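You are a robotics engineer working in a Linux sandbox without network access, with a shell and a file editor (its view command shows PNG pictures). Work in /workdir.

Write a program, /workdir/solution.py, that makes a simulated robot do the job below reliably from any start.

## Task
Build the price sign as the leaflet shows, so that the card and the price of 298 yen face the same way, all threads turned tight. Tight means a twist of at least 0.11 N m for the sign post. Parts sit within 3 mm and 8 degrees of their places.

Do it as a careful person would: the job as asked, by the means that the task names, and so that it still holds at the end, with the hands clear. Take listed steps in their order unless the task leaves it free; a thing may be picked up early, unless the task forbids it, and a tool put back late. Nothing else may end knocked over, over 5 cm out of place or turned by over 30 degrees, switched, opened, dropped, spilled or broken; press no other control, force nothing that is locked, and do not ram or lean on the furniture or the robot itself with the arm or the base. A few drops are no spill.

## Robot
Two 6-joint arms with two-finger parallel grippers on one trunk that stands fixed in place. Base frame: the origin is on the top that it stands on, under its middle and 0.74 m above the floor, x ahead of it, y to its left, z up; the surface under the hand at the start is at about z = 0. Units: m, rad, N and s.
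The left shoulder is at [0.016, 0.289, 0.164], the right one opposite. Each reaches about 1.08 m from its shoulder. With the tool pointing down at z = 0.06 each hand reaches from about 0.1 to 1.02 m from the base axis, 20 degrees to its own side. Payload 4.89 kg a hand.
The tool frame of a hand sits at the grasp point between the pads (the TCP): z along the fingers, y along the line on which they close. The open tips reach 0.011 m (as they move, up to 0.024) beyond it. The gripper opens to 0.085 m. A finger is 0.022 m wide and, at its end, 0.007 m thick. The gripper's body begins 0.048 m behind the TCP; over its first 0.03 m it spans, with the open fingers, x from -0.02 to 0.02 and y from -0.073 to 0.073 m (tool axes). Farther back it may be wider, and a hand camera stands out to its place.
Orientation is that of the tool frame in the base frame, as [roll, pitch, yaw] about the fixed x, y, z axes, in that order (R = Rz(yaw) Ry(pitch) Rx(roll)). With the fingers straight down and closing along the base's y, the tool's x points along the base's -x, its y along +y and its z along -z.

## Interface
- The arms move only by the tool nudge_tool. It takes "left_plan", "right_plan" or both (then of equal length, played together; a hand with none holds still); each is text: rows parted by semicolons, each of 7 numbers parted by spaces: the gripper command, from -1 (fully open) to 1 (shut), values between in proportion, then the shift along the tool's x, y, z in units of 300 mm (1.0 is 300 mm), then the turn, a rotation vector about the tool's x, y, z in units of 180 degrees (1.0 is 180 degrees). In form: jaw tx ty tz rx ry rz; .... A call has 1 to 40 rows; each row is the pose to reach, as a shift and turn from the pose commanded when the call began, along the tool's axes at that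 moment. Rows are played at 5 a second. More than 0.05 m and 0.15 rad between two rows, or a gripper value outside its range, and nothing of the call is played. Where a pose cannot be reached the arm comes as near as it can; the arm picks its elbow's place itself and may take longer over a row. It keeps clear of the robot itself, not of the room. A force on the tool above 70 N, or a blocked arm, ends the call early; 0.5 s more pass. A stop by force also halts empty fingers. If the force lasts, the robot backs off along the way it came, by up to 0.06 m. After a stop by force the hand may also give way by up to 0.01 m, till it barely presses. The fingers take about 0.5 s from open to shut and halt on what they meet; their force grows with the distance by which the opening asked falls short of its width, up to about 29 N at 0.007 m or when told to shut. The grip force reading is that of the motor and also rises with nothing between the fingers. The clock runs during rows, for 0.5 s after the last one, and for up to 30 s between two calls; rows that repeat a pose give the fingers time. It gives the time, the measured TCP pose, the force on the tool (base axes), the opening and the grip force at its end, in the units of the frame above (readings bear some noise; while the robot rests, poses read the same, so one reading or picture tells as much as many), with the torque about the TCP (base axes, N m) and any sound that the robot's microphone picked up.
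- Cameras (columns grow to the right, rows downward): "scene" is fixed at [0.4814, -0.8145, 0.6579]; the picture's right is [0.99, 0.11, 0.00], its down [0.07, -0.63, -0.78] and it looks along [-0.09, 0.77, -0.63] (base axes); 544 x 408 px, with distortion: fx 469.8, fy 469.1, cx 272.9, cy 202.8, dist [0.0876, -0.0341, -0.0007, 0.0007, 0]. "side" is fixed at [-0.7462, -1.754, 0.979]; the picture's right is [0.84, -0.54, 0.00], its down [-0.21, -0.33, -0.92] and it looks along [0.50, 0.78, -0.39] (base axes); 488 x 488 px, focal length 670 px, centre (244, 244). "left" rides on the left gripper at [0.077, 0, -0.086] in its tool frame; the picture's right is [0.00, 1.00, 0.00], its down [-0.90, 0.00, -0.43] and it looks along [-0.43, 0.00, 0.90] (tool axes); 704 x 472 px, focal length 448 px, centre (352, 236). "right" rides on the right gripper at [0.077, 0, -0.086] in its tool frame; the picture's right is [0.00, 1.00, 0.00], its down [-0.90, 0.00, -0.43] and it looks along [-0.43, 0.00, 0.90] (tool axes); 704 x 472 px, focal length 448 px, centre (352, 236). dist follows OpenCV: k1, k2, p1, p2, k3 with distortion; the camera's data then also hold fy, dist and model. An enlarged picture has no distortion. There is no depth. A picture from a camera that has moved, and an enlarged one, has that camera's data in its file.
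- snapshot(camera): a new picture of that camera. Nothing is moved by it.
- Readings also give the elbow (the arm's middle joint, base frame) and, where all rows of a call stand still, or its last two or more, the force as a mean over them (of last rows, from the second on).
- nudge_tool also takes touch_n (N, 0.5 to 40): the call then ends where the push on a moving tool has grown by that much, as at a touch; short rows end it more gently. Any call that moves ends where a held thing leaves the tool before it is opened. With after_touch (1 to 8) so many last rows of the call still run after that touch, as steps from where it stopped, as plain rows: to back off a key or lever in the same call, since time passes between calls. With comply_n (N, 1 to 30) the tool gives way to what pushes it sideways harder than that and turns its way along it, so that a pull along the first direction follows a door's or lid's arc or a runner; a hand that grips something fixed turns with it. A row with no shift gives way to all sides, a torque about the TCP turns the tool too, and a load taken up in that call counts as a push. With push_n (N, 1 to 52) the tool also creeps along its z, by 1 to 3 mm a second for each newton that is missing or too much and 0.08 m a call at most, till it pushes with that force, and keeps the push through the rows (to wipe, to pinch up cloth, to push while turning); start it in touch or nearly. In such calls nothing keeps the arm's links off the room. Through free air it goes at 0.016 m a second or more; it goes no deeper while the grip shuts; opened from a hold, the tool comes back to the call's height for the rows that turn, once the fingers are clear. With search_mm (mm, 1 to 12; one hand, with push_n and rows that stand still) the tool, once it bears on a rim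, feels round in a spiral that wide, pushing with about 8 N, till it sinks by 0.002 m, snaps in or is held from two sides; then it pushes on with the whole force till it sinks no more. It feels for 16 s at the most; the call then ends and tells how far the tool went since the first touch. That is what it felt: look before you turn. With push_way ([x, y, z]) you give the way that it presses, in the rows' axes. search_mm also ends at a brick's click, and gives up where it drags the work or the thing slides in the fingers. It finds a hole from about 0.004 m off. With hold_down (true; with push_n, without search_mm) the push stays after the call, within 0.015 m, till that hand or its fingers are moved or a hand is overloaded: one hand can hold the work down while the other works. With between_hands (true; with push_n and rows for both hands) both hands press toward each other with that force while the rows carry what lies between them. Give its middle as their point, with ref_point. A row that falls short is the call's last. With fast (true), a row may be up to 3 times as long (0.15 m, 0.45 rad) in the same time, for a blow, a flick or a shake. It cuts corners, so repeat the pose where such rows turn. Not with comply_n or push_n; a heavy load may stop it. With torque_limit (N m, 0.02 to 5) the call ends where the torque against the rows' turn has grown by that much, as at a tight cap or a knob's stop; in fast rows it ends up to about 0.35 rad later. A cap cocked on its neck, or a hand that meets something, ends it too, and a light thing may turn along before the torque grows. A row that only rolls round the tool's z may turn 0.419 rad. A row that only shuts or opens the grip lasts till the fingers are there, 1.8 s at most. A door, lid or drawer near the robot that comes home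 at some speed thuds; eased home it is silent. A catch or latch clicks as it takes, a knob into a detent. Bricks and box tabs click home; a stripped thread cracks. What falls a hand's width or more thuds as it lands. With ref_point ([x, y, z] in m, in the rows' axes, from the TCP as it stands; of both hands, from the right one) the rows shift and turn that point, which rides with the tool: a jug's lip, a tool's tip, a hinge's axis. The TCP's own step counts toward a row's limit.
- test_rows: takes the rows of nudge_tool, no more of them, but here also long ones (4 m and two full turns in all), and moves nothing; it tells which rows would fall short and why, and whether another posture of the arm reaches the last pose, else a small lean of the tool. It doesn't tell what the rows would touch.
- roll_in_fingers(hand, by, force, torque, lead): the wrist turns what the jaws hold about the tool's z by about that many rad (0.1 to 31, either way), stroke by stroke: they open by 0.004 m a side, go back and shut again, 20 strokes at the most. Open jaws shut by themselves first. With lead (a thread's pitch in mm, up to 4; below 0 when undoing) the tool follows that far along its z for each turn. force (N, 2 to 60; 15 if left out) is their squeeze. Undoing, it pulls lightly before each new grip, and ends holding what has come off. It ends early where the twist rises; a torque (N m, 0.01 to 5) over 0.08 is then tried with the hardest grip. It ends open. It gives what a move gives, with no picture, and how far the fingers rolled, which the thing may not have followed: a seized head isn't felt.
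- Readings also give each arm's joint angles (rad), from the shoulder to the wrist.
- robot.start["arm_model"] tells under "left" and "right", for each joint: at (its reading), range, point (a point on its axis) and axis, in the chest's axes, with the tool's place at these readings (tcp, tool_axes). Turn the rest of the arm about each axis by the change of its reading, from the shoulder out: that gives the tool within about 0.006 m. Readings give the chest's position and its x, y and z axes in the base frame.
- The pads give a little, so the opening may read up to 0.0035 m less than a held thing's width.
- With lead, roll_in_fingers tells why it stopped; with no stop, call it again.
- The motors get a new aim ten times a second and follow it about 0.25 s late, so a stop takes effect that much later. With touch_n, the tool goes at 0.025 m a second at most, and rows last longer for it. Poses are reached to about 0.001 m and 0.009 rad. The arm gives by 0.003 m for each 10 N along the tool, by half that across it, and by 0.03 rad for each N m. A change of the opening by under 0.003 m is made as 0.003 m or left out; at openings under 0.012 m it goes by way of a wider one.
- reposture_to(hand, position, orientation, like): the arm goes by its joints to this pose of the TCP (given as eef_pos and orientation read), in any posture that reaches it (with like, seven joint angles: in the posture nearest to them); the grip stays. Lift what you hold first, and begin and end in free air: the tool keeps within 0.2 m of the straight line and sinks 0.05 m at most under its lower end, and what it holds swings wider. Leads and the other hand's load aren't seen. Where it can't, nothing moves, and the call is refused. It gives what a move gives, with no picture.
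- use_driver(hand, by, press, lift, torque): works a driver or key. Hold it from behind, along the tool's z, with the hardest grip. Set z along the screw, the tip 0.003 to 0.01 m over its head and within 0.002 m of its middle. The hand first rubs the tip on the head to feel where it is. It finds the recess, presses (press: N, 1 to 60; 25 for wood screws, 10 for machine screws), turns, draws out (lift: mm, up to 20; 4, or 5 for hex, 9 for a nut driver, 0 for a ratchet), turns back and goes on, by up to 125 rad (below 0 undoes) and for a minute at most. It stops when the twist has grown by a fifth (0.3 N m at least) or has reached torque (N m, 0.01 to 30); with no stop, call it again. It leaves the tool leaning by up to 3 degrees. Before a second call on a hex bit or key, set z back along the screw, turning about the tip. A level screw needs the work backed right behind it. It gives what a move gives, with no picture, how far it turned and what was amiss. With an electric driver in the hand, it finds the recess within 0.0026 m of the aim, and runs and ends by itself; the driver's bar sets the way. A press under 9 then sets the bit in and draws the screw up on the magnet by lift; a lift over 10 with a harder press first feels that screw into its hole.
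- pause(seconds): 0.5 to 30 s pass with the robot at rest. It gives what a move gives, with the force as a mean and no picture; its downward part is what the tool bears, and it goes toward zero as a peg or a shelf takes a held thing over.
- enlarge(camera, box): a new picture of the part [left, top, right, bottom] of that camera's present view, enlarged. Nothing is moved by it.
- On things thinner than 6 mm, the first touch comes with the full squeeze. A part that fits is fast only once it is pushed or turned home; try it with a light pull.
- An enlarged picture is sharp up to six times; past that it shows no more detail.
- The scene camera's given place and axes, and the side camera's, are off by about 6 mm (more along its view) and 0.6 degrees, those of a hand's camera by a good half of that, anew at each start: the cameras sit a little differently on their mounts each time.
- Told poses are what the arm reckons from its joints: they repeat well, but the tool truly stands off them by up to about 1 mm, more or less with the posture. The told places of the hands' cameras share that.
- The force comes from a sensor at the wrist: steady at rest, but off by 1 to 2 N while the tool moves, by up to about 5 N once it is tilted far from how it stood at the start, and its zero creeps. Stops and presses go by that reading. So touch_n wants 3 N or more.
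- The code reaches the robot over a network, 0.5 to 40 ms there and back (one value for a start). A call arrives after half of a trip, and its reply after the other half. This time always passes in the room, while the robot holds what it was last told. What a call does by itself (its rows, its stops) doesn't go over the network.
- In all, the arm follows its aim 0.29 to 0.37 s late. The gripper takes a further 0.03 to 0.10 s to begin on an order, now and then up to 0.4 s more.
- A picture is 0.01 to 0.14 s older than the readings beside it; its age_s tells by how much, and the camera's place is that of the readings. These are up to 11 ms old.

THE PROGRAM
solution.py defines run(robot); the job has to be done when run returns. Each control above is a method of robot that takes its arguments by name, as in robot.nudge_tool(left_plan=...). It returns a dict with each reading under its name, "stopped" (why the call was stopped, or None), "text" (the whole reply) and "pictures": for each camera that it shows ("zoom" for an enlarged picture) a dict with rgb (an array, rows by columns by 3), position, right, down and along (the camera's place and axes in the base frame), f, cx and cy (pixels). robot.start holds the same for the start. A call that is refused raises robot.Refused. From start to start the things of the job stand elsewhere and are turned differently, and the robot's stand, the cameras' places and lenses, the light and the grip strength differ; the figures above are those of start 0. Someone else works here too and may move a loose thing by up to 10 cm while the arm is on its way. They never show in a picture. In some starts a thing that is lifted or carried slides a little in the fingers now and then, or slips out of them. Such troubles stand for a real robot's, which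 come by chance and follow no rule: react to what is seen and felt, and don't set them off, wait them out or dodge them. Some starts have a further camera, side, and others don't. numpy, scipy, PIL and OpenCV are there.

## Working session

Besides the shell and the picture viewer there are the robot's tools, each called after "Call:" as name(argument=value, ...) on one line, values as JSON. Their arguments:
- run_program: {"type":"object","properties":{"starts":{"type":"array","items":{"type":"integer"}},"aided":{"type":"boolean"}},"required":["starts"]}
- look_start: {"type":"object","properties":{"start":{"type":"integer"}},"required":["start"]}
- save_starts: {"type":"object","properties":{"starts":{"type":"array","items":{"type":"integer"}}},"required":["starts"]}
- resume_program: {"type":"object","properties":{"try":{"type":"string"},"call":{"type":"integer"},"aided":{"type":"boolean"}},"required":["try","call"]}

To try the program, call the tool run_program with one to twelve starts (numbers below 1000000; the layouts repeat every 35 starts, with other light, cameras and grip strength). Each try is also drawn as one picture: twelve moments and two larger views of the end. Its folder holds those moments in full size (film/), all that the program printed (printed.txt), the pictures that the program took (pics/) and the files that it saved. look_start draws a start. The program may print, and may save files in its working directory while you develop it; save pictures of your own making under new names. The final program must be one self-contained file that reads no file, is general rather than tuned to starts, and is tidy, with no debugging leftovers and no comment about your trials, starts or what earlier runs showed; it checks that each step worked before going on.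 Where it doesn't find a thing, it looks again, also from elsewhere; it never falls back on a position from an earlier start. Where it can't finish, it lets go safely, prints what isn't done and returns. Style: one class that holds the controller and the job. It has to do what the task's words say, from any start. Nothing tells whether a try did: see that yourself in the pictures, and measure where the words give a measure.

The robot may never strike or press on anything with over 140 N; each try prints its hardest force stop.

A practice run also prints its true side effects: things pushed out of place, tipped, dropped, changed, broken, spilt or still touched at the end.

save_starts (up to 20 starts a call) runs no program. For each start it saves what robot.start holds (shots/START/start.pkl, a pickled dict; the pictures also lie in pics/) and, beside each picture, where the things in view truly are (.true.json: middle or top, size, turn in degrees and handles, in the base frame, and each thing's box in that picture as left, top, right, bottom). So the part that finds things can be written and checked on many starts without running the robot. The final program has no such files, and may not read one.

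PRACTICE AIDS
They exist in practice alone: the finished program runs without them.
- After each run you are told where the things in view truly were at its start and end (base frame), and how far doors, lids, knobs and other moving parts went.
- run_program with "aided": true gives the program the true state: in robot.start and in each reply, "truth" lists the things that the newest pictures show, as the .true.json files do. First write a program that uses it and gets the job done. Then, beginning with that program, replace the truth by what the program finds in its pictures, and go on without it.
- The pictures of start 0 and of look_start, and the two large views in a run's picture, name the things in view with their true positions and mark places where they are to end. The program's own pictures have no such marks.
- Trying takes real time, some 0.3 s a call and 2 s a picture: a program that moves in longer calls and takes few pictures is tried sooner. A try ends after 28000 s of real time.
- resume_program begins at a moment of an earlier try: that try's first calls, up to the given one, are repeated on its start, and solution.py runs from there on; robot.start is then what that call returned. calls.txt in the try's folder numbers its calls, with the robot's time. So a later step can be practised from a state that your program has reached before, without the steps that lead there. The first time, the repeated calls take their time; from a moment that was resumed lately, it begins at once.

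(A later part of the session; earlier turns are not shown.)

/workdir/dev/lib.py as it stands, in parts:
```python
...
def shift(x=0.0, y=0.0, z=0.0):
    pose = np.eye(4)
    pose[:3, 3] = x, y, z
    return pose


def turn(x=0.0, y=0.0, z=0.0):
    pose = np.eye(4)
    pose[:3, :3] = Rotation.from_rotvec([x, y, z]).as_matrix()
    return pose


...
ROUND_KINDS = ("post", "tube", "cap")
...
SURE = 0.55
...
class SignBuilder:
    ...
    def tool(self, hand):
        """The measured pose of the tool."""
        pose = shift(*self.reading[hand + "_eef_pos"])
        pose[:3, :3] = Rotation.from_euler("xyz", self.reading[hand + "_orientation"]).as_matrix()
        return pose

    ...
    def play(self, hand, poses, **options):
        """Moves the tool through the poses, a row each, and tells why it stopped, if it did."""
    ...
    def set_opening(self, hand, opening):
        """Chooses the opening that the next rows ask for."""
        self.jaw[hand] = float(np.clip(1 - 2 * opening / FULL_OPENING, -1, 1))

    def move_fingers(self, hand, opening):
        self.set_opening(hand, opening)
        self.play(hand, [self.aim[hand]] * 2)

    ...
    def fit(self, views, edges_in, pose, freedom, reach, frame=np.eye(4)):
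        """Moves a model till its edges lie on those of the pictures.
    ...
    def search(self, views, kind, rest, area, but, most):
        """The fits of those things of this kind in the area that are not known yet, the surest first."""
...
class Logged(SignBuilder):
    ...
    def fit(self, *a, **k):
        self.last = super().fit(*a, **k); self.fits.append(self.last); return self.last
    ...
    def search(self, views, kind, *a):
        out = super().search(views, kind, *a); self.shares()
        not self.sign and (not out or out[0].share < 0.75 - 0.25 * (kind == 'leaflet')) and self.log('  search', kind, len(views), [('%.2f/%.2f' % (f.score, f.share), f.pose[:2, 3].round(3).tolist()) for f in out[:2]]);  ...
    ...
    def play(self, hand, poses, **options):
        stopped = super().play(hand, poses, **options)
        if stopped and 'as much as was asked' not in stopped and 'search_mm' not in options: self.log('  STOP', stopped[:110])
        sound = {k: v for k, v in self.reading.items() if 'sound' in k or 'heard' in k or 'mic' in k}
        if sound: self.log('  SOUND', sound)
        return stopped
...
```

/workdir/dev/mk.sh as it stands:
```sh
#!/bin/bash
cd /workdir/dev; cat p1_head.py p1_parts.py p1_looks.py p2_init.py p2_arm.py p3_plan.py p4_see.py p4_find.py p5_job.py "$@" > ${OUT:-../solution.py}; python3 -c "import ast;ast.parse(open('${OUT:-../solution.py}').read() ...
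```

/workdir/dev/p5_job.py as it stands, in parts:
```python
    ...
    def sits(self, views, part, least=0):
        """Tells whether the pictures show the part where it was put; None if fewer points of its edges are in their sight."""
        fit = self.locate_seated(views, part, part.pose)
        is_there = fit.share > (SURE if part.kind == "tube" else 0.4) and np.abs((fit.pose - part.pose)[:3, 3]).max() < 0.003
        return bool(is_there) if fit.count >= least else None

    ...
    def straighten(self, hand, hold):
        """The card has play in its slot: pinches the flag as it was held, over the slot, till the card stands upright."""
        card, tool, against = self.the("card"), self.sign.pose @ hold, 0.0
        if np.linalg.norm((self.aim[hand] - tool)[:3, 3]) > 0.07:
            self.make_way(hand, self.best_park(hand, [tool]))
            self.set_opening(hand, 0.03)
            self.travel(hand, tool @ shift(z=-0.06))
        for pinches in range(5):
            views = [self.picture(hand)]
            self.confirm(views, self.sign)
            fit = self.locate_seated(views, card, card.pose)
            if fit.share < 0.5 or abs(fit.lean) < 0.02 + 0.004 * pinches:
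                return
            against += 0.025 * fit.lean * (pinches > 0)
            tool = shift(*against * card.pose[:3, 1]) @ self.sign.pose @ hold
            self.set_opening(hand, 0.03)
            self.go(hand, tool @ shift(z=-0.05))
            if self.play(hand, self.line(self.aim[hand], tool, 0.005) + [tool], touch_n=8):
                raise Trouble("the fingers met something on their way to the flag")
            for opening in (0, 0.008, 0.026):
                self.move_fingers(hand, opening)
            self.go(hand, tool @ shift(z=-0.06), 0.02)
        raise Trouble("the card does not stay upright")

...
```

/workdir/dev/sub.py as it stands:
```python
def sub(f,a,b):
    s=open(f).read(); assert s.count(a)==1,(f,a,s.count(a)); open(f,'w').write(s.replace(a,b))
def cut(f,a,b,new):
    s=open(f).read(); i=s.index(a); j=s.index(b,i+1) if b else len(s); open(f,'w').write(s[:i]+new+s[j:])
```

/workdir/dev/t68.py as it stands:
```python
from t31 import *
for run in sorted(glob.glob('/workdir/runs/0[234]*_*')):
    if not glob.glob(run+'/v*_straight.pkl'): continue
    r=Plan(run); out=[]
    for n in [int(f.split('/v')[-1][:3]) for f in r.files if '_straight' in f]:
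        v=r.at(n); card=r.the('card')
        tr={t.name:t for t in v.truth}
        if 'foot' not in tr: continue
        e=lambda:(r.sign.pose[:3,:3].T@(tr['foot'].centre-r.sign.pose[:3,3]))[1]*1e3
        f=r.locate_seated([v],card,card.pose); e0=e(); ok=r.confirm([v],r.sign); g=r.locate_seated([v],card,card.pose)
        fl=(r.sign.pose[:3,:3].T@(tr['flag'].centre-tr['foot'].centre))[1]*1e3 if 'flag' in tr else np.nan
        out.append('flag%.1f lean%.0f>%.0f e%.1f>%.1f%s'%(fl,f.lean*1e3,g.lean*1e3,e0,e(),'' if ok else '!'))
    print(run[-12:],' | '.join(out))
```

```bash
cd /workdir; grep -hE "(SEAT|INSP) " runs/04[4678]_*/log.txt | python3 -c "
import sys,re,collections
d=collections.defaultdict(list)
for l in sys.stdin:
    m=re.search(r'(SEAT|INSP) (\D+?)( \d| yen)? (ok|NO) ([\d.]+)/(\d+) \[.*?\] true-est \[(.*?)\]',l)
    if not m or int(m[6])<20*(m[1]=='INSP'): continue
    e=max(abs(float(x)) for x in m[7].split()); d[m[2],m[1],e<7].append(float(m[5]))
for k in sorted(d):
    v=sorted(d[k]); print(k,len(v),v[:6] if k[2] else v[-6:])
"; sed -n '/^7[6-9][0-9] /,/^1032 /p' runs/048_start366/log.txt | grep -v sight | cut -c1-140 | grep -E "load|side|lowered|FELT|SEAT|TROUB|INSERT|grasp|confirm" | head -40
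```

```text
('black rail', 'SEAT', True) 24 [0.85, 0.86, 0.9, 0.9, 0.92, 0.93]
('cap', 'INSP', False) 67 [0.17, 0.24, 0.33, 0.35, 0.35, 0.46]
('cap', 'INSP', True) 74 [0.7, 0.77, 0.78, 0.8, 0.83, 0.88]
('cap', 'SEAT', True) 66 [0.65, 0.69, 0.69, 0.7, 0.71, 0.72]
('card', 'INSP', True) 61 [0.82, 0.84, 0.85, 0.86, 0.86, 0.86]
('card', 'SEAT', True) 24 [0.84, 0.9, 0.91, 0.92, 0.92, 0.94]
('flag', 'INSP', True) 52 [0.49, 0.61, 0.61, 0.64, 0.68, 0.69]
('flag', 'SEAT', True) 23 [0.48, 0.54, 0.57, 0.59, 0.6, 0.62]
('post', 'SEAT', True) 39 [0.97, 0.98, 1.0, 1.0, 1.0, 1.0]
('red rail', 'INSP', True) 65 [0.76, 0.78, 0.83, 0.84, 0.87, 0.89]
('red rail', 'SEAT', True) 24 [0.74, 0.83, 0.86, 0.87, 0.87, 0.88]
('tile', 'INSP', False) 13 [0.14, 0.19, 0.33, 0.49, 0.65, 0.69]
('tile', 'INSP', True) 198 [0.46, 0.47, 0.48, 0.52, 0.55, 0.55]
('tile', 'SEAT', True) 99 [0.73, 0.77, 0.8, 0.8, 0.84, 0.88]
('tube', 'INSP', False) 18 [0.32, 0.32, 0.33, 0.37, 0.39, 0.46]
('tube', 'INSP', True) 77 [0.72, 0.83, 0.89, 0.9, 0.92, 0.92]
('tube', 'SEAT', True) 53 [0.61, 0.77, 0.78, 0.79, 0.85, 0.85]
760 c298 v67   load 1.00/43 [-0.1 -2.1] 0.4deg true-est [0.8 -0.6 1.8] tilt 0
760 c298 v67   confirm foot NO 0.92/138 w0.29 doubt [0.0 0.1] [0.1 0.3] true-est [-1.1 -1.0 0.5] tilt 0
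771 c301 v68   side 0.70/114 [1.2 -0.7] -0.1deg true-est [-0.3 -0.8 0.8] tilt 0
786 c306 v68   lowered 5 left 33.2 
806 c307 v68   FELT [-3.7 0.9 -33.5] 
810 c310 v69   SEAT red rail NO 0.90/88 [-0.1 -3.5 0.4] true-est [-1.0 -3.7 0.0] tilt 0
810 c310 v69 TROUBLE red rail: the red rail did not stay in its place
820 c314 v70   confirm foot ok 0.95/183 w1.00 doubt [0.1 0.0] [-1.1 -3.7] true-est [-0.9 -0.0 0.5] tilt 0
862 c320 v73 grasp cap right tilt 0 w22 lean 0 gap 0.007 direct
888 c331 v76   load 1.00/32 [-0.0 0.3] 0.0deg true-est [-0.5 1.1 0.5] tilt 0
888 c331 v76   confirm foot NO 0.92/141 w0.00 doubt [0.1 0.1] [-0.8 1.0] true-est [-0.1 -1.0 0.5] tilt 0
890 c333 v77   confirm foot NO 0.89/277 w0.00 doubt [0.1 0.1] [-0.5 1.0] 
890 c333 v77   confirm foot NO 0.89/277 w0.00 doubt [0.1 0.1] [0.0 -0.0] 
901 c335 v78   confirm foot ok 0.90/429 w0.50 doubt [0.1 0.1] [-0.3 1.1] true-est [-0.6 -1.1 0.5] tilt 0
904 c337 v79   load 1.00/32 [-0.0 0.3] -0.0deg true-est [-1.0 0.8 -0.3] tilt 0
904 c337 v79   confirm foot NO 0.91/141 w0.00 doubt [0.1 0.1] [-0.5 -0.0] true-est [-0.1 -1.0 0.5] tilt 0
912 c341 v79   lowered 5 left 0.0 
916 c344 v80   SEAT cap ok 1.00/29 [0.4 -0.3 -0.4] true-est [0.1 1.1 0.0] tilt 0
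916 c344 v80 grasp cap right tilt 24 w22 lean 24 gap 0.025 direct
936 c354 v83   load 0.85/24 [-0.1 -20.2] -0.0deg true-est [0.2 0.3 20.1] tilt 0
936 c354 v83   confirm foot ok 0.86/100 w1.00 doubt [0.1 0.1] [0.4 -1.3] true-est [-1.0 0.2 0.5] tilt 0
946 c358 v83   lowered 5 left -6.6 NOSTOP
948 c359 v83   INSERT FAILED
953 c361 v84   load 0.93/22 [0.1 19.9] 0.0deg true-est [-0.6 0.2 0.4] tilt 0
953 c361 v84   confirm foot ok 0.81/102 w1.00 doubt [0.1 0.1] [-0.4 0.2] true-est [-0.5 -0.0 0.5] tilt 0
961 c364 v85   side 0.00/17 [-0.0 -10.0] 0.0deg true-est [-0.5 0.2 10.3] tilt 0
977 c369 v85   lowered 5 left -0.7 
980 c372 v86   SEAT cap ok 1.00/9 [0.7 -0.1 0.2] true-est [-0.4 0.8 0.0] tilt 0
980 c372 v86 grasp card right tilt 0 w4 lean 0 gap 0.033 direct
998 c381 v89   confirm foot ok 0.80/129 w1.00 doubt [0.2 0.1] [0.2 0.6] true-est [-0.7 -0.6 0.5] tilt 0
1010 c385 v90   side 0.99/209 [-0.6 0.1] -0.2deg true-est [0.1 -0.9 0.1] tilt 0
1029 c391 v90   lowered 5 left 0.3 
1032 c394 v91   SEAT card ok 1.00/150 [0.3 -0.9 0.0] true-est [0.3 -0.6 0.0] tilt 0
```

```bash
cd /workdir; sed -n '/^1310 /,$p' runs/048_start371/log.txt | grep -E "grasp|TROUB|SOUGHT|lowered|SEAT|STRAIGHT|PUTDOWN" | cut -c1-150; grep -h "grasp flag" runs/025_start21/log.txt runs/02[6-9]_start{56,91,126,161,196}/log.txt 2>/dev/null| cut -c1-120; grep -h STRAIGHT runs/048_*/log.txt | cut -c1-110; for r in runs/048_*; do ls $r/*_straight.png | wc -l; done | xargs
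```

```text
1310 c507 v116 grasp flag right tilt 36 w4 lean 36 gap -0.018 direct
1320 c512 v117 TROUBLE flag: the right arm did not get there (out of reach)
1335 c517 v119 SOUGHT flag [ 0.179 -0.411  0.   ] -> [ 0.179 -0.41  -0.   ] up 1.00 on None true-est [0.5 0.6 0.5] tilt 0
1364 c523 v122 TROUBLE flag: the cap is no longer in its place
1377 c527 v124 SOUGHT cap [0.358 0.115 0.146] -> [ 0.25  -0.064  0.   ] up 1.00 on None true-est [-0.3 0.4 0.0] tilt 0
1386 c529 v125 grasp cap right tilt 0 w22 lean 0 gap 0.025 direct
1414 c542 v128   lowered 5 left 0.1 
1417 c545 v129   SEAT cap ok 0.70/20 [-0.0 -0.3 0.6] true-est [0.1 -1.0 0.0] tilt 0
1434 c551 v131 SOUGHT flag [ 0.179 -0.41  -0.   ] -> [ 0.179 -0.41   0.   ] up 1.00 on None true-est [1.0 -0.1 0.5] tilt 0
1434 c551 v131 grasp flag right tilt 36 w4 lean 36 gap -0.008 ASIDE
1467 c560 v134 TROUBLE flag: the right arm did not get there (stopped in row 30 (right hand): the held thing left the tool; the commanded pose is now 
1500 c569 v137 SOUGHT flag [ 0.24 -0.04  0.  ] -> [ 0.184 -0.138  0.011] up -0.14 on None true-est [0.4 -0.1 -0.3] tilt 98
1519 c571 v138 grasp flag right tilt 54 w58 lean 44 gap 0.013 ASIDE
1557 c584 v142   lowered 4 left 1.1 
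1560 c586 v142 grasp flag right tilt 0 w4 lean 0 gap 0.045 direct
1589 c599 v145   lowered 5 left 0.0 
1594 c603 v146   SEAT flag ok 0.67/69 [0.3 0.3 0.0] true-est [1.1 -3.7 0.5] tilt 2
1606 c611 v148   STRAIGHT 0.81/95 0.34/108 0.52/91 true-est [0.6 1.3 0.0] tilt 1
979 c386 v84 grasp flag right tilt 36 w4 lean 36 gap -0.017 direct
994 c394 v86 grasp flag right tilt 36 w4 lean 36 gap -0.009 ASIDE
1032 c409 v90 grasp flag right tilt 0 w4 lean 0 gap 0.045 direct
935 c383 v84   STRAIGHT 1.00/96 0.40/101 0.45/87 true-est [-0.7 -1.0 0.0] tilt 0
1101 c431 v98   STRAIGHT 1.00/97 0.37/106 0.38/88 true-est [-0.4 -1.7 0.0] tilt 0
1197 c449 v104   STRAIGHT 0.48/88 0.38/64 0.43/101 true-est [-0.2 0.6 0.0] tilt 0
1283 c479 v115   STRAIGHT 0.67/122 0.18/81 0.48/103 true-est [1.1 1.2 0.0] tilt 1
962 c387 v89   STRAIGHT 0.97/96 0.33/116 0.41/96 true-est [-0.1 -0.3 0.0] tilt 0
1042 c417 v100   STRAIGHT 1.00/98 0.36/89 0.31/105 true-est [-0.6 -0.4 0.0] tilt 0
931 c399 v86   STRAIGHT 0.99/87 0.23/104 0.30/111 true-est [1.2 1.6 0.0] tilt 0
1031 c439 v98   STRAIGHT 1.00/98 0.36/90 0.30/109 true-est [1.0 1.4 0.0] tilt 0
1045 c398 v90   STRAIGHT 0.90/98 0.34/101 0.51/100 true-est [-0.0 -0.1 0.0] tilt 0
1167 c437 v102   STRAIGHT 1.00/94 0.41/114 0.32/88 true-est [-0.0 -0.1 0.0] tilt 0
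995 c424 v87   STRAIGHT 1.00/78 0.31/119 0.40/138 true-est [-0.5 -0.0 0.0] tilt 0
1096 c463 v100   STRAIGHT 0.90/115 0.30/113 0.32/111 true-est [-0.3 -0.1 0.0] tilt 0
1118 c433 v99   STRAIGHT 0.96/89 0.29/103 0.31/82 true-est [-0.6 -1.1 0.0] tilt 0
943 c380 v83   STRAIGHT 0.77/79 0.52/99 0.50/77 true-est [-0.7 0.8 0.0] tilt 0
1042 c419 v96   STRAIGHT 0.61/80 0.57/102 0.46/78 true-est [-0.3 0.7 0.0] tilt 0
1015 c398 v91   STRAIGHT 0.94/106 0.30/132 0.23/112 true-est [0.8 -0.5 0.0] tilt 0
1107 c435 v103   STRAIGHT 0.95/110 0.26/148 0.24/117 true-est [0.9 -0.2 0.0] tilt 0
982 c416 v87   STRAIGHT 0.99/104 0.23/109 0.34/148 true-est [-0.6 0.0 0.0] tilt 0
1108 c459 v99   STRAIGHT 0.97/104 0.29/123 0.36/147 true-est [-0.8 -0.5 0.0] tilt 0
946 c378 v87   STRAIGHT 0.77/90 0.34/102 0.50/102 true-est [0.8 -0.7 0.0] tilt 0
1046 c419 v99   STRAIGHT 1.00/102 0.36/103 0.48/104 true-est [1.2 -0.6 0.0] tilt 0
1606 c611 v148   STRAIGHT 0.81/95 0.34/108 0.52/91 true-est [0.6 1.3 0.0] tilt 1
3 2 2 4 2 3 1 4 3 2 3 2
```

```bash
cd /workdir/dev; sed -i "s#runs/0\[234\]\*_\*#runs/048_*#" t68.py; OMP_NUM_THREADS=1 timeout 550 python3 t68.py 2>&1 | tail -14
```

```text
048_start360 flag1.0 lean6>5 e-2.1>-2.0 | flag7.0 lean-36>-59 e-4.1>-1.6 | flag1.0 lean-6>-5 e-1.6>-1.7
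048_start361 flag0.0 lean3>-2 e0.2>0.6 | flag2.0 lean-17>-13 e0.3>0.2
048_start362 flag0.0 lean-9>5 e-0.1>-0.3 | flag0.0 lean19>-3 e-1.7>-0.4
048_start363 flag-5.0 lean33>43 e2.1>1.0 | flag0.0 lean-5>-16 e1.0>1.6 | flag-4.0 lean27>27 e1.4>1.2 | flag0.0 lean-6>-7 e1.2>1.4
048_start364 flag-1.0 lean5>7 e-0.0>-0.1 | flag-1.0 lean-12>-3 e1.4>-0.1
048_start365 flag-1.0 lean14>3 e0.2>-0.0 | flag6.0 lean-53>-52 e0.0>-0.2 | flag-0.0 lean-14>-14 e-0.2>-0.1
048_start366 flag-1.0 lean2>12 e-0.4>-1.1
048_start367 flag-6.0 lean35>54 e1.6>0.7 | flag-0.0 lean2>-2 e0.7>0.8 | flag3.0 lean-20>-22 e0.3>0.6 | flag-0.0 lean-1>0 e0.6>0.7
048_start368 flag-0.0 lean-13>-11 e-0.3>-0.5 | flag-0.0 lean22>21 e-0.6>-0.2 | flag1.0 lean-12>-12 e-0.2>-0.2
048_start369 flag1.0 lean4>4 e-0.3>0.0 | flag1.0 lean4>6 e-0.4>-0.5
048_start370 flag-2.0 lean15>11 e0.3>0.3 | flag-3.0 lean35>28 e-0.7>0.0 | flag0.0 lean9>-2 e0.0>0.4
048_start371 flag-4.0 lean41>42 e0.3>0.2 | flag2.0 lean-20>-20 e0.2>0.2
```

```bash
cd /workdir/dev; python3 - <<'E'
from sub import *
sub('p5_job.py','abs(fit.lean) < 0.02 + 0.004 * pinches:','abs(fit.lean) < (0.016 if pinches < 3 else 0.028):')
sub('p5_job.py','(SURE if part.kind == "tube" else 0.4) and','(SURE if part.kind in ROUND_KINDS else 0.4) and')
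E
cat > x_shut.py <<'E'
def run(robot):
    b = SignBuilder(robot); h = 'left'; base = b.tool(h); rng = np.random.default_rng(0)
    def shut(stages):
        out = ''
        for o in stages:
            b.set_opening(h, o); s = b.play(h, [b.aim[h]] * 2)
            if s: out += s[s.find('limit at') + 9:][:3]
        return out or '.'
    for name, stages in (('one', [0]), ('two', [0.0205, 0]), ('one', [0]), ('two', [0.0205, 0])):
        res = []
        for k in range(16):
            res.append(shut(stages)); b.move_fingers(h, 0.036)
            b.play(h, [base @ shift(rng.normal() * 0.001, rng.normal() * 0.0007, rng.normal() * 0.0004) @ turn(z=rng.normal() * 0.006)] * 3)
        print(name, *res)
E
./mk.sh x_shut.py
```

```text
(no output)
```

Call:
resume_program(try="048_start363", call=162, aided=true)

```text
start 363: the program ran to its end; ended at 697 s after 224 calls; force stops 2, the hardest at 70 N; side effects: none; picture: runs/049_start363/film.png
truly, at the start (base frame, m): spacer tube middle [0.465, 0.072, 0.026], turned -172.0 degrees; red end cap middle [0.368, -0.191, 0.013], turned 17.0 degrees; spacer tube middle [0.343, -0.236, 0.026], turned 9.0 degrees; red end cap middle [0.239, -0.189, 0.013], turned 5.0 degrees; black price rail middle [0.125, 0.14, 0.011], turned 103.0 degrees; red card rail middle [0.046, -0.188, 0.011], turned 98.0 degrees; yen tile middle [0.338, 0.444, 0.034], turned -100.0 degrees; eight tile middle [0.32, 0.345, 0.034], turned -100.0 degrees; two tile middle [0.311, 0.296, 0.034], turned -100.0 degrees; nine tile middle [0.303, 0.247, 0.034], turned -100.0 degrees; croquette card middle [0.463, 0.261, 0.051], turned -72.0 degrees; orange offer flag middle [0.229, -0.3, 0.033], turned -178.0 degrees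; sign post middle [0.433, -0.181, 0.088], turned 101.0 degrees; sign post middle [0.448, -0.26, 0.088], turned 101.0 degrees; price sign leaflet middle [0.64, -0.192, 0.133], turned -96.0 degrees; peg block middle [0.441, -0.221, 0.012], turned -79.0 degrees
truly, at the end (base frame, m): spacer tube middle [0.465, 0.072, 0.026], turned -172.0 degrees; red end cap middle [0.368, -0.191, 0.013], turned 17.0 degrees; spacer tube middle [0.343, -0.236, 0.026], turned 9.0 degrees; red end cap middle [0.239, -0.189, 0.013], turned 5.0 degrees; black price rail middle [0.125, 0.141, 0.011], turned 102.0 degrees; red card rail middle [0.046, -0.188, 0.011], turned 98.0 degrees; yen tile middle [0.338, 0.444, 0.034], turned -100.0 degrees; eight tile middle [0.32, 0.345, 0.034], turned -100.0 degrees; two tile middle [0.311, 0.296, 0.034], turned -100.0 degrees; nine tile middle [0.303, 0.247, 0.034], turned -100.0 degrees; croquette card middle [0.463, 0.261, 0.051], turned -72.0 degrees; orange offer flag middle [0.229, -0.3, 0.033], turned -178.0 degrees; sign post middle [0.359, 0.115, 0.086], turned 124.0 degrees; sign post middle [0.36, -0.095, 0.086], turned 90.0 degrees; sign foot middle [0.36, 0.01, 0.011], turned -90.0 degrees; tile rack middle [0.32, 0.345, 0.01], turned -100.0 degrees
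one 70  . . . . . . . . . . . . . . .
two . . . . . . . . . . . . . . . .
one . . . . . . 70  . . . . . . . . .
two . . . . . . . . . . . . . . . .
```

```bash
cd /workdir/dev; python3 - <<'E'
from sub import *
sub('x_shut.py',"(('one', [0]), ('two', [0.0205, 0]), ('one', [0]), ('two', [0.0205, 0]))","(('two', [0.0205, 0]), ('one', [0])) * 3")
sub('x_shut.py',"range(16)","range(36)")
sub('x_shut.py',"print(name, *res)","print(name, ''.join(res))")
E
./mk.sh x_shut.py
```

```text
(no output)
```

Call:
resume_program(try="048_start363", call=162, aided=true)

```text
start 363: the program ran to its end; ended at 1354 s after 756 calls; force stops 5, the hardest at 70 N; side effects: none; picture: runs/050_start363/film.png
truly, at the start (base frame, m): spacer tube middle [0.465, 0.072, 0.026], turned -172.0 degrees; red end cap middle [0.368, -0.191, 0.013], turned 17.0 degrees; spacer tube middle [0.343, -0.236, 0.026], turned 9.0 degrees; red end cap middle [0.239, -0.189, 0.013], turned 5.0 degrees; black price rail middle [0.125, 0.14, 0.011], turned 103.0 degrees; red card rail middle [0.046, -0.188, 0.011], turned 98.0 degrees; yen tile middle [0.338, 0.444, 0.034], turned -100.0 degrees; eight tile middle [0.32, 0.345, 0.034], turned -100.0 degrees; two tile middle [0.311, 0.296, 0.034], turned -100.0 degrees; nine tile middle [0.303, 0.247, 0.034], turned -100.0 degrees; croquette card middle [0.463, 0.261, 0.051], turned -72.0 degrees; orange offer flag middle [0.229, -0.3, 0.033], turned -178.0 degrees; sign post middle [0.433, -0.181, 0.088], turned 101.0 degrees; sign post middle [0.448, -0.26, 0.088], turned 101.0 degrees; price sign leaflet middle [0.64, -0.192, 0.133], turned -96.0 degrees; peg block middle [0.441, -0.221, 0.012], turned -79.0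 degrees
truly, at the end (base frame, m): spacer tube middle [0.465, 0.072, 0.026], turned -172.0 degrees; red end cap middle [0.368, -0.191, 0.013], turned 17.0 degrees; spacer tube middle [0.343, -0.236, 0.026], turned 9.0 degrees; red end cap middle [0.239, -0.189, 0.013], turned 5.0 degrees; black price rail middle [0.127, 0.139, 0.011], turned 102.0 degrees; red card rail middle [0.046, -0.188, 0.011], turned 98.0 degrees; yen tile middle [0.338, 0.444, 0.034], turned -100.0 degrees; eight tile middle [0.32, 0.345, 0.034], turned -100.0 degrees; two tile middle [0.311, 0.296, 0.034], turned -100.0 degrees; nine tile middle [0.303, 0.247, 0.034], turned -100.0 degrees; croquette card middle [0.463, 0.261, 0.051], turned -72.0 degrees; orange offer flag middle [0.229, -0.3, 0.033], turned -178.0 degrees; sign post middle [0.359, 0.115, 0.086], turned 124.0 degrees; sign post middle [0.36, -0.095, 0.086], turned 90.0 degrees; sign foot middle [0.36, 0.01, 0.011], turned -90.0 degrees; tile rack middle [0.32, 0.345, 0.01], turned -100.0 degrees
two ....................................
one ................70 ...................
two ....................................
one .70 .....70 .......70 ....................
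two ....................................
one ...............70 ....................
```

```bash
cd /workdir/dev; ls; grep -n "def take" -A75 p5_job.py | head -140; cat p6_run.py; cat mk.sh; cat x_shut.py
```

```text
a.txt
b.txt
ba.pkl
ba.py
bak
base0.py
before.txt
chk_rows.py
d1.txt
d2.txt
d3.txt
d4.txt
dry.py
dry_0.txt
dry_12.txt
dry_24.txt
dryb_1.txt
dryb_17.txt
dryc_16.txt
dryc_29.txt
dryd_0.txt
dryd_29.txt
e1.py
e2.py
e3.py
e4.py
e5.py
exp1.py
exp2.py
exp3.py
exp_base.py
fing.py
foot.pkl
foot2.pkl
kin.py
leaf.png
lg.sh
lg2.sh
lg3.sh
lib.py
lib_old.py
m1.png
m2.png
mk.sh
mkstate.py
mont.py
o0.txt
o1.txt
off.py
p1_head.py
p1_looks.py
p1_parts.py
p2_arm.py
p2_init.py
p3_plan.py
p4_find.py
p4_see.py
p5_job.py
p6_run.py
r0.pk
r0a.pk
r1.pk
r1a.pk
s0.pk
s1.pk
scenes0.png
scenes1.png
scenes2.png
sub.py
t0.py
t1.py
t10.py
t11.py
t11s.py
t12.py
t13.py
t14.py
t14s.py
t15.py
t16.py
t17.py
t18.py
t19.py
t2.py
t20.py
t21.py
t22.py
t23.py
t24.py
t25.py
t26.py
t27.py
t28.py
t29.py
t3.py
t30.py
t31.py
t32.py
t33.py
t34.py
t4.py
t40.py
t41.py
t42.py
t43.py
t44.py
t45.py
t46.py
t47.py
t48.py
t49.py
t5.py
t50.py
t51.py
t52.py
t53.py
t54.py
t55.py
t56.py
t57.py
t58.py
t59.py
t6.py
t60.py
t61.py
t62.py
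t63.py
t64.py
t65.py
t66.py
t67.py
t68.py
t7.py
t8.py
t9.py
tidy.py
truth.py
x_blob.py
x_cap.py
x_card.py
x_carry.py
x_diag.py
x_drop.py
x_exp.py
x_log.py
x_lose.py
x_rail.py
x_rails.py
x_shut.py
x_state.py
x_truth.py
51:    def take(self, part, target):
52-        """Lifts the part; tells with which hand, and whether that grip can mount it."""
53-        if part.kind == "card" and abs(part.pose[2, 1]) > 0.6:
54-            return self.scoop(part), False
55-        way = self.approach(part, target)
56-        hand, grasp = way.hand, part.pose @ inverse(way.grip)
57-        self.play(hand, self.line(self.aim[hand], grasp, 0.005) + [grasp], touch_n=8)
58-        if self.tool(hand)[2, 3] > grasp[2, 3] + 0.0025:
59-            raise Trouble(f"the fingers met something on their way to the {part.name}")
60-        self.move_fingers(hand, 0)
61-        self.held[hand], part.holder, part.pinch = part, None, way.pinch
62-        part.grip = part.first_grip = self.squared(inverse(self.tool(hand)) @ part.pose, part)
63-        self.check_hold(hand)
64-        self.go(hand, shift(z=0.03) @ grasp, 0.012)
65-        self.check_hold(hand)
66-        self.misses.clear()
67-        return hand, way.direct
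68-
69-    @staticmethod
70-    def squared(grip, part):
71-        """The grip as the pads make it: the part midway between them and flush with them."""
72-        frame = grip @ part.pinch.frame
73-        side = np.array([0, 1.0 if part.kind in ROUND_KINDS and part.pinch.frame[2, 2] > 0.5 else np.sign(frame[1, 1]), 0])
74-        axis = unit(frame[:3, 2] * [1, 0, 1])
75-        square = shift(frame[0, 3], 0, frame[2, 3])
76-        square[:3, :3] = np.c_[np.cross(side, axis), side, axis]
77-        return square @ inverse(part.pinch.frame)
78-
79-    def has_hold(self, hand):
80-        return abs(self.opening(hand) - self.held[hand].pinch.width) < 0.003 + 0.02 * self.held[hand].pinch.width
81-
82-    def check_hold(self, hand):
83-        if not self.has_hold(hand):
84-            raise Trouble(f"the {self.held[hand].name} is not between the fingers")
85-
86-    def find_load(self, view, hand):
87-        """The best fit of a held part that may have slid down or swung between the pads, with the grip that it shows;
88-        its share is 0 if the picture cannot tell."""
89-        part, tool, is_own = self.held[hand], self.tool(hand), view.hand == hand
90-        frame, fits = part.pinch.frame, []
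91-        may_swing = part.kind in (*RAILS, "post") or not is_own or not part.pinch.mounts
92-        freedom = 0.0002 if is_own and part.pinch.mounts else 0.003, 0.0004, 0.004, 0.004, 0.04 if may_swing else 0.002, 0.003
93-        guesses = [(part.grip, 0.005 * k, 0) for k in (0, -1, *range(1, 8))] + [(part.first_grip, 0, 0)]
94-        guesses += [(part.grip, 0, 0.15 * k) for k in range(-6, 7) if k and may_swing]
95-        for grip, drop, swing in guesses:
96-            guess = shift(z=-drop) @ tool @ grip @ frame @ turn(y=swing) @ inverse(frame)
97-            fit = self.locate([view], part.kind, guess, freedom, 0.009 if swing else 0.0035, part, frame)
98-            fits.append(fit)
99-            # A guess loses by how far it departs from the present grip, and by how many of the part's edges it hides.
100-            fit.rating = fit.share - 0.06 * (len(fits) > 1) - 2 * abs(drop) - 0.1 * abs(swing)
101-            fit.rating += 0.2 * min(fit.count / max(fits[0].count, 1), 1)
102-        best = max(fits, key=lambda fit: fit.rating * (fit.count > 12))
103-        best.grip = self.squared(inverse(tool) @ best.pose, part)
104-        best.share *= fits[0].count > 12
105-        return best
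106-
107-    def look_at_load(self, view, hand):
108-        """Notes a slide or swing of the held part that its hand's own camera shows; tells whether that camera can tell."""
109-        part = self.held[hand]
110-        self.check_hold(hand)
111-        if part.kind == "card":
112-            return False
113-        fit, coarse = self.find_load(view, hand), 2 if part.kind in RAILS else 1
114-        change = inverse(part.grip) @ fit.grip
115-        if fit.share > SURE and (abs(change[2, 3]) > 0.0025 * coarse or np.linalg.norm(rotation_vector(change)) > 0.04 * coarse):
116-            part.grip, part.pose = fit.grip, fit.pose
117-        return fit.share > 0.65 and part.kind not in RAILS and part.pinch.mounts and abs(part.grip[2, 2]) > 0.85
118-
119-    def second_look(self, hand, place, final):
120-        """Measures the held part from the side with the other hand's camera, against what it is to go on."""
121-        part, other = self.held[hand], OTHER[hand]
122-        outline = self.corners(part.kind)
123-        points = np.vstack([moved(part.pose, outline[outline[:, 2] < 0.02] * 1.05),
124-                            moved(shift(z=place.entry + 0.001) @ final, outline[outline[:, 2] == 0])])
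125-        options = [option for side in (1, -1) for option in self.vantages(other, points, side * self.aim[hand][:3, 1])]
126-        self.set_opening(other, FULL_OPENING)

def run(robot):
    SignBuilder(robot).build()
#!/bin/bash
cd /workdir/dev; cat p1_head.py p1_parts.py p1_looks.py p2_init.py p2_arm.py p3_plan.py p4_see.py p4_find.py p5_job.py "$@" > ${OUT:-../solution.py}; python3 -c "import ast;ast.parse(open('${OUT:-../solution.py}').read())"
def run(robot):
    b = SignBuilder(robot); h = 'left'; base = b.tool(h); rng = np.random.default_rng(0)
    def shut(stages):
        out = ''
        for o in stages:
            b.set_opening(h, o); s = b.play(h, [b.aim[h]] * 2)
            if s: out += s[s.find('limit at') + 9:][:3]
        return out or '.'
    for name, stages in (('two', [0.0205, 0]), ('one', [0])) * 3:
        res = []
        for k in range(36):
            res.append(shut(stages)); b.move_fingers(h, 0.036)
            b.play(h, [base @ shift(rng.normal() * 0.001, rng.normal() * 0.0007, rng.normal() * 0.0004) @ turn(z=rng.normal() * 0.006)] * 3)
        print(name, ''.join(res))
```

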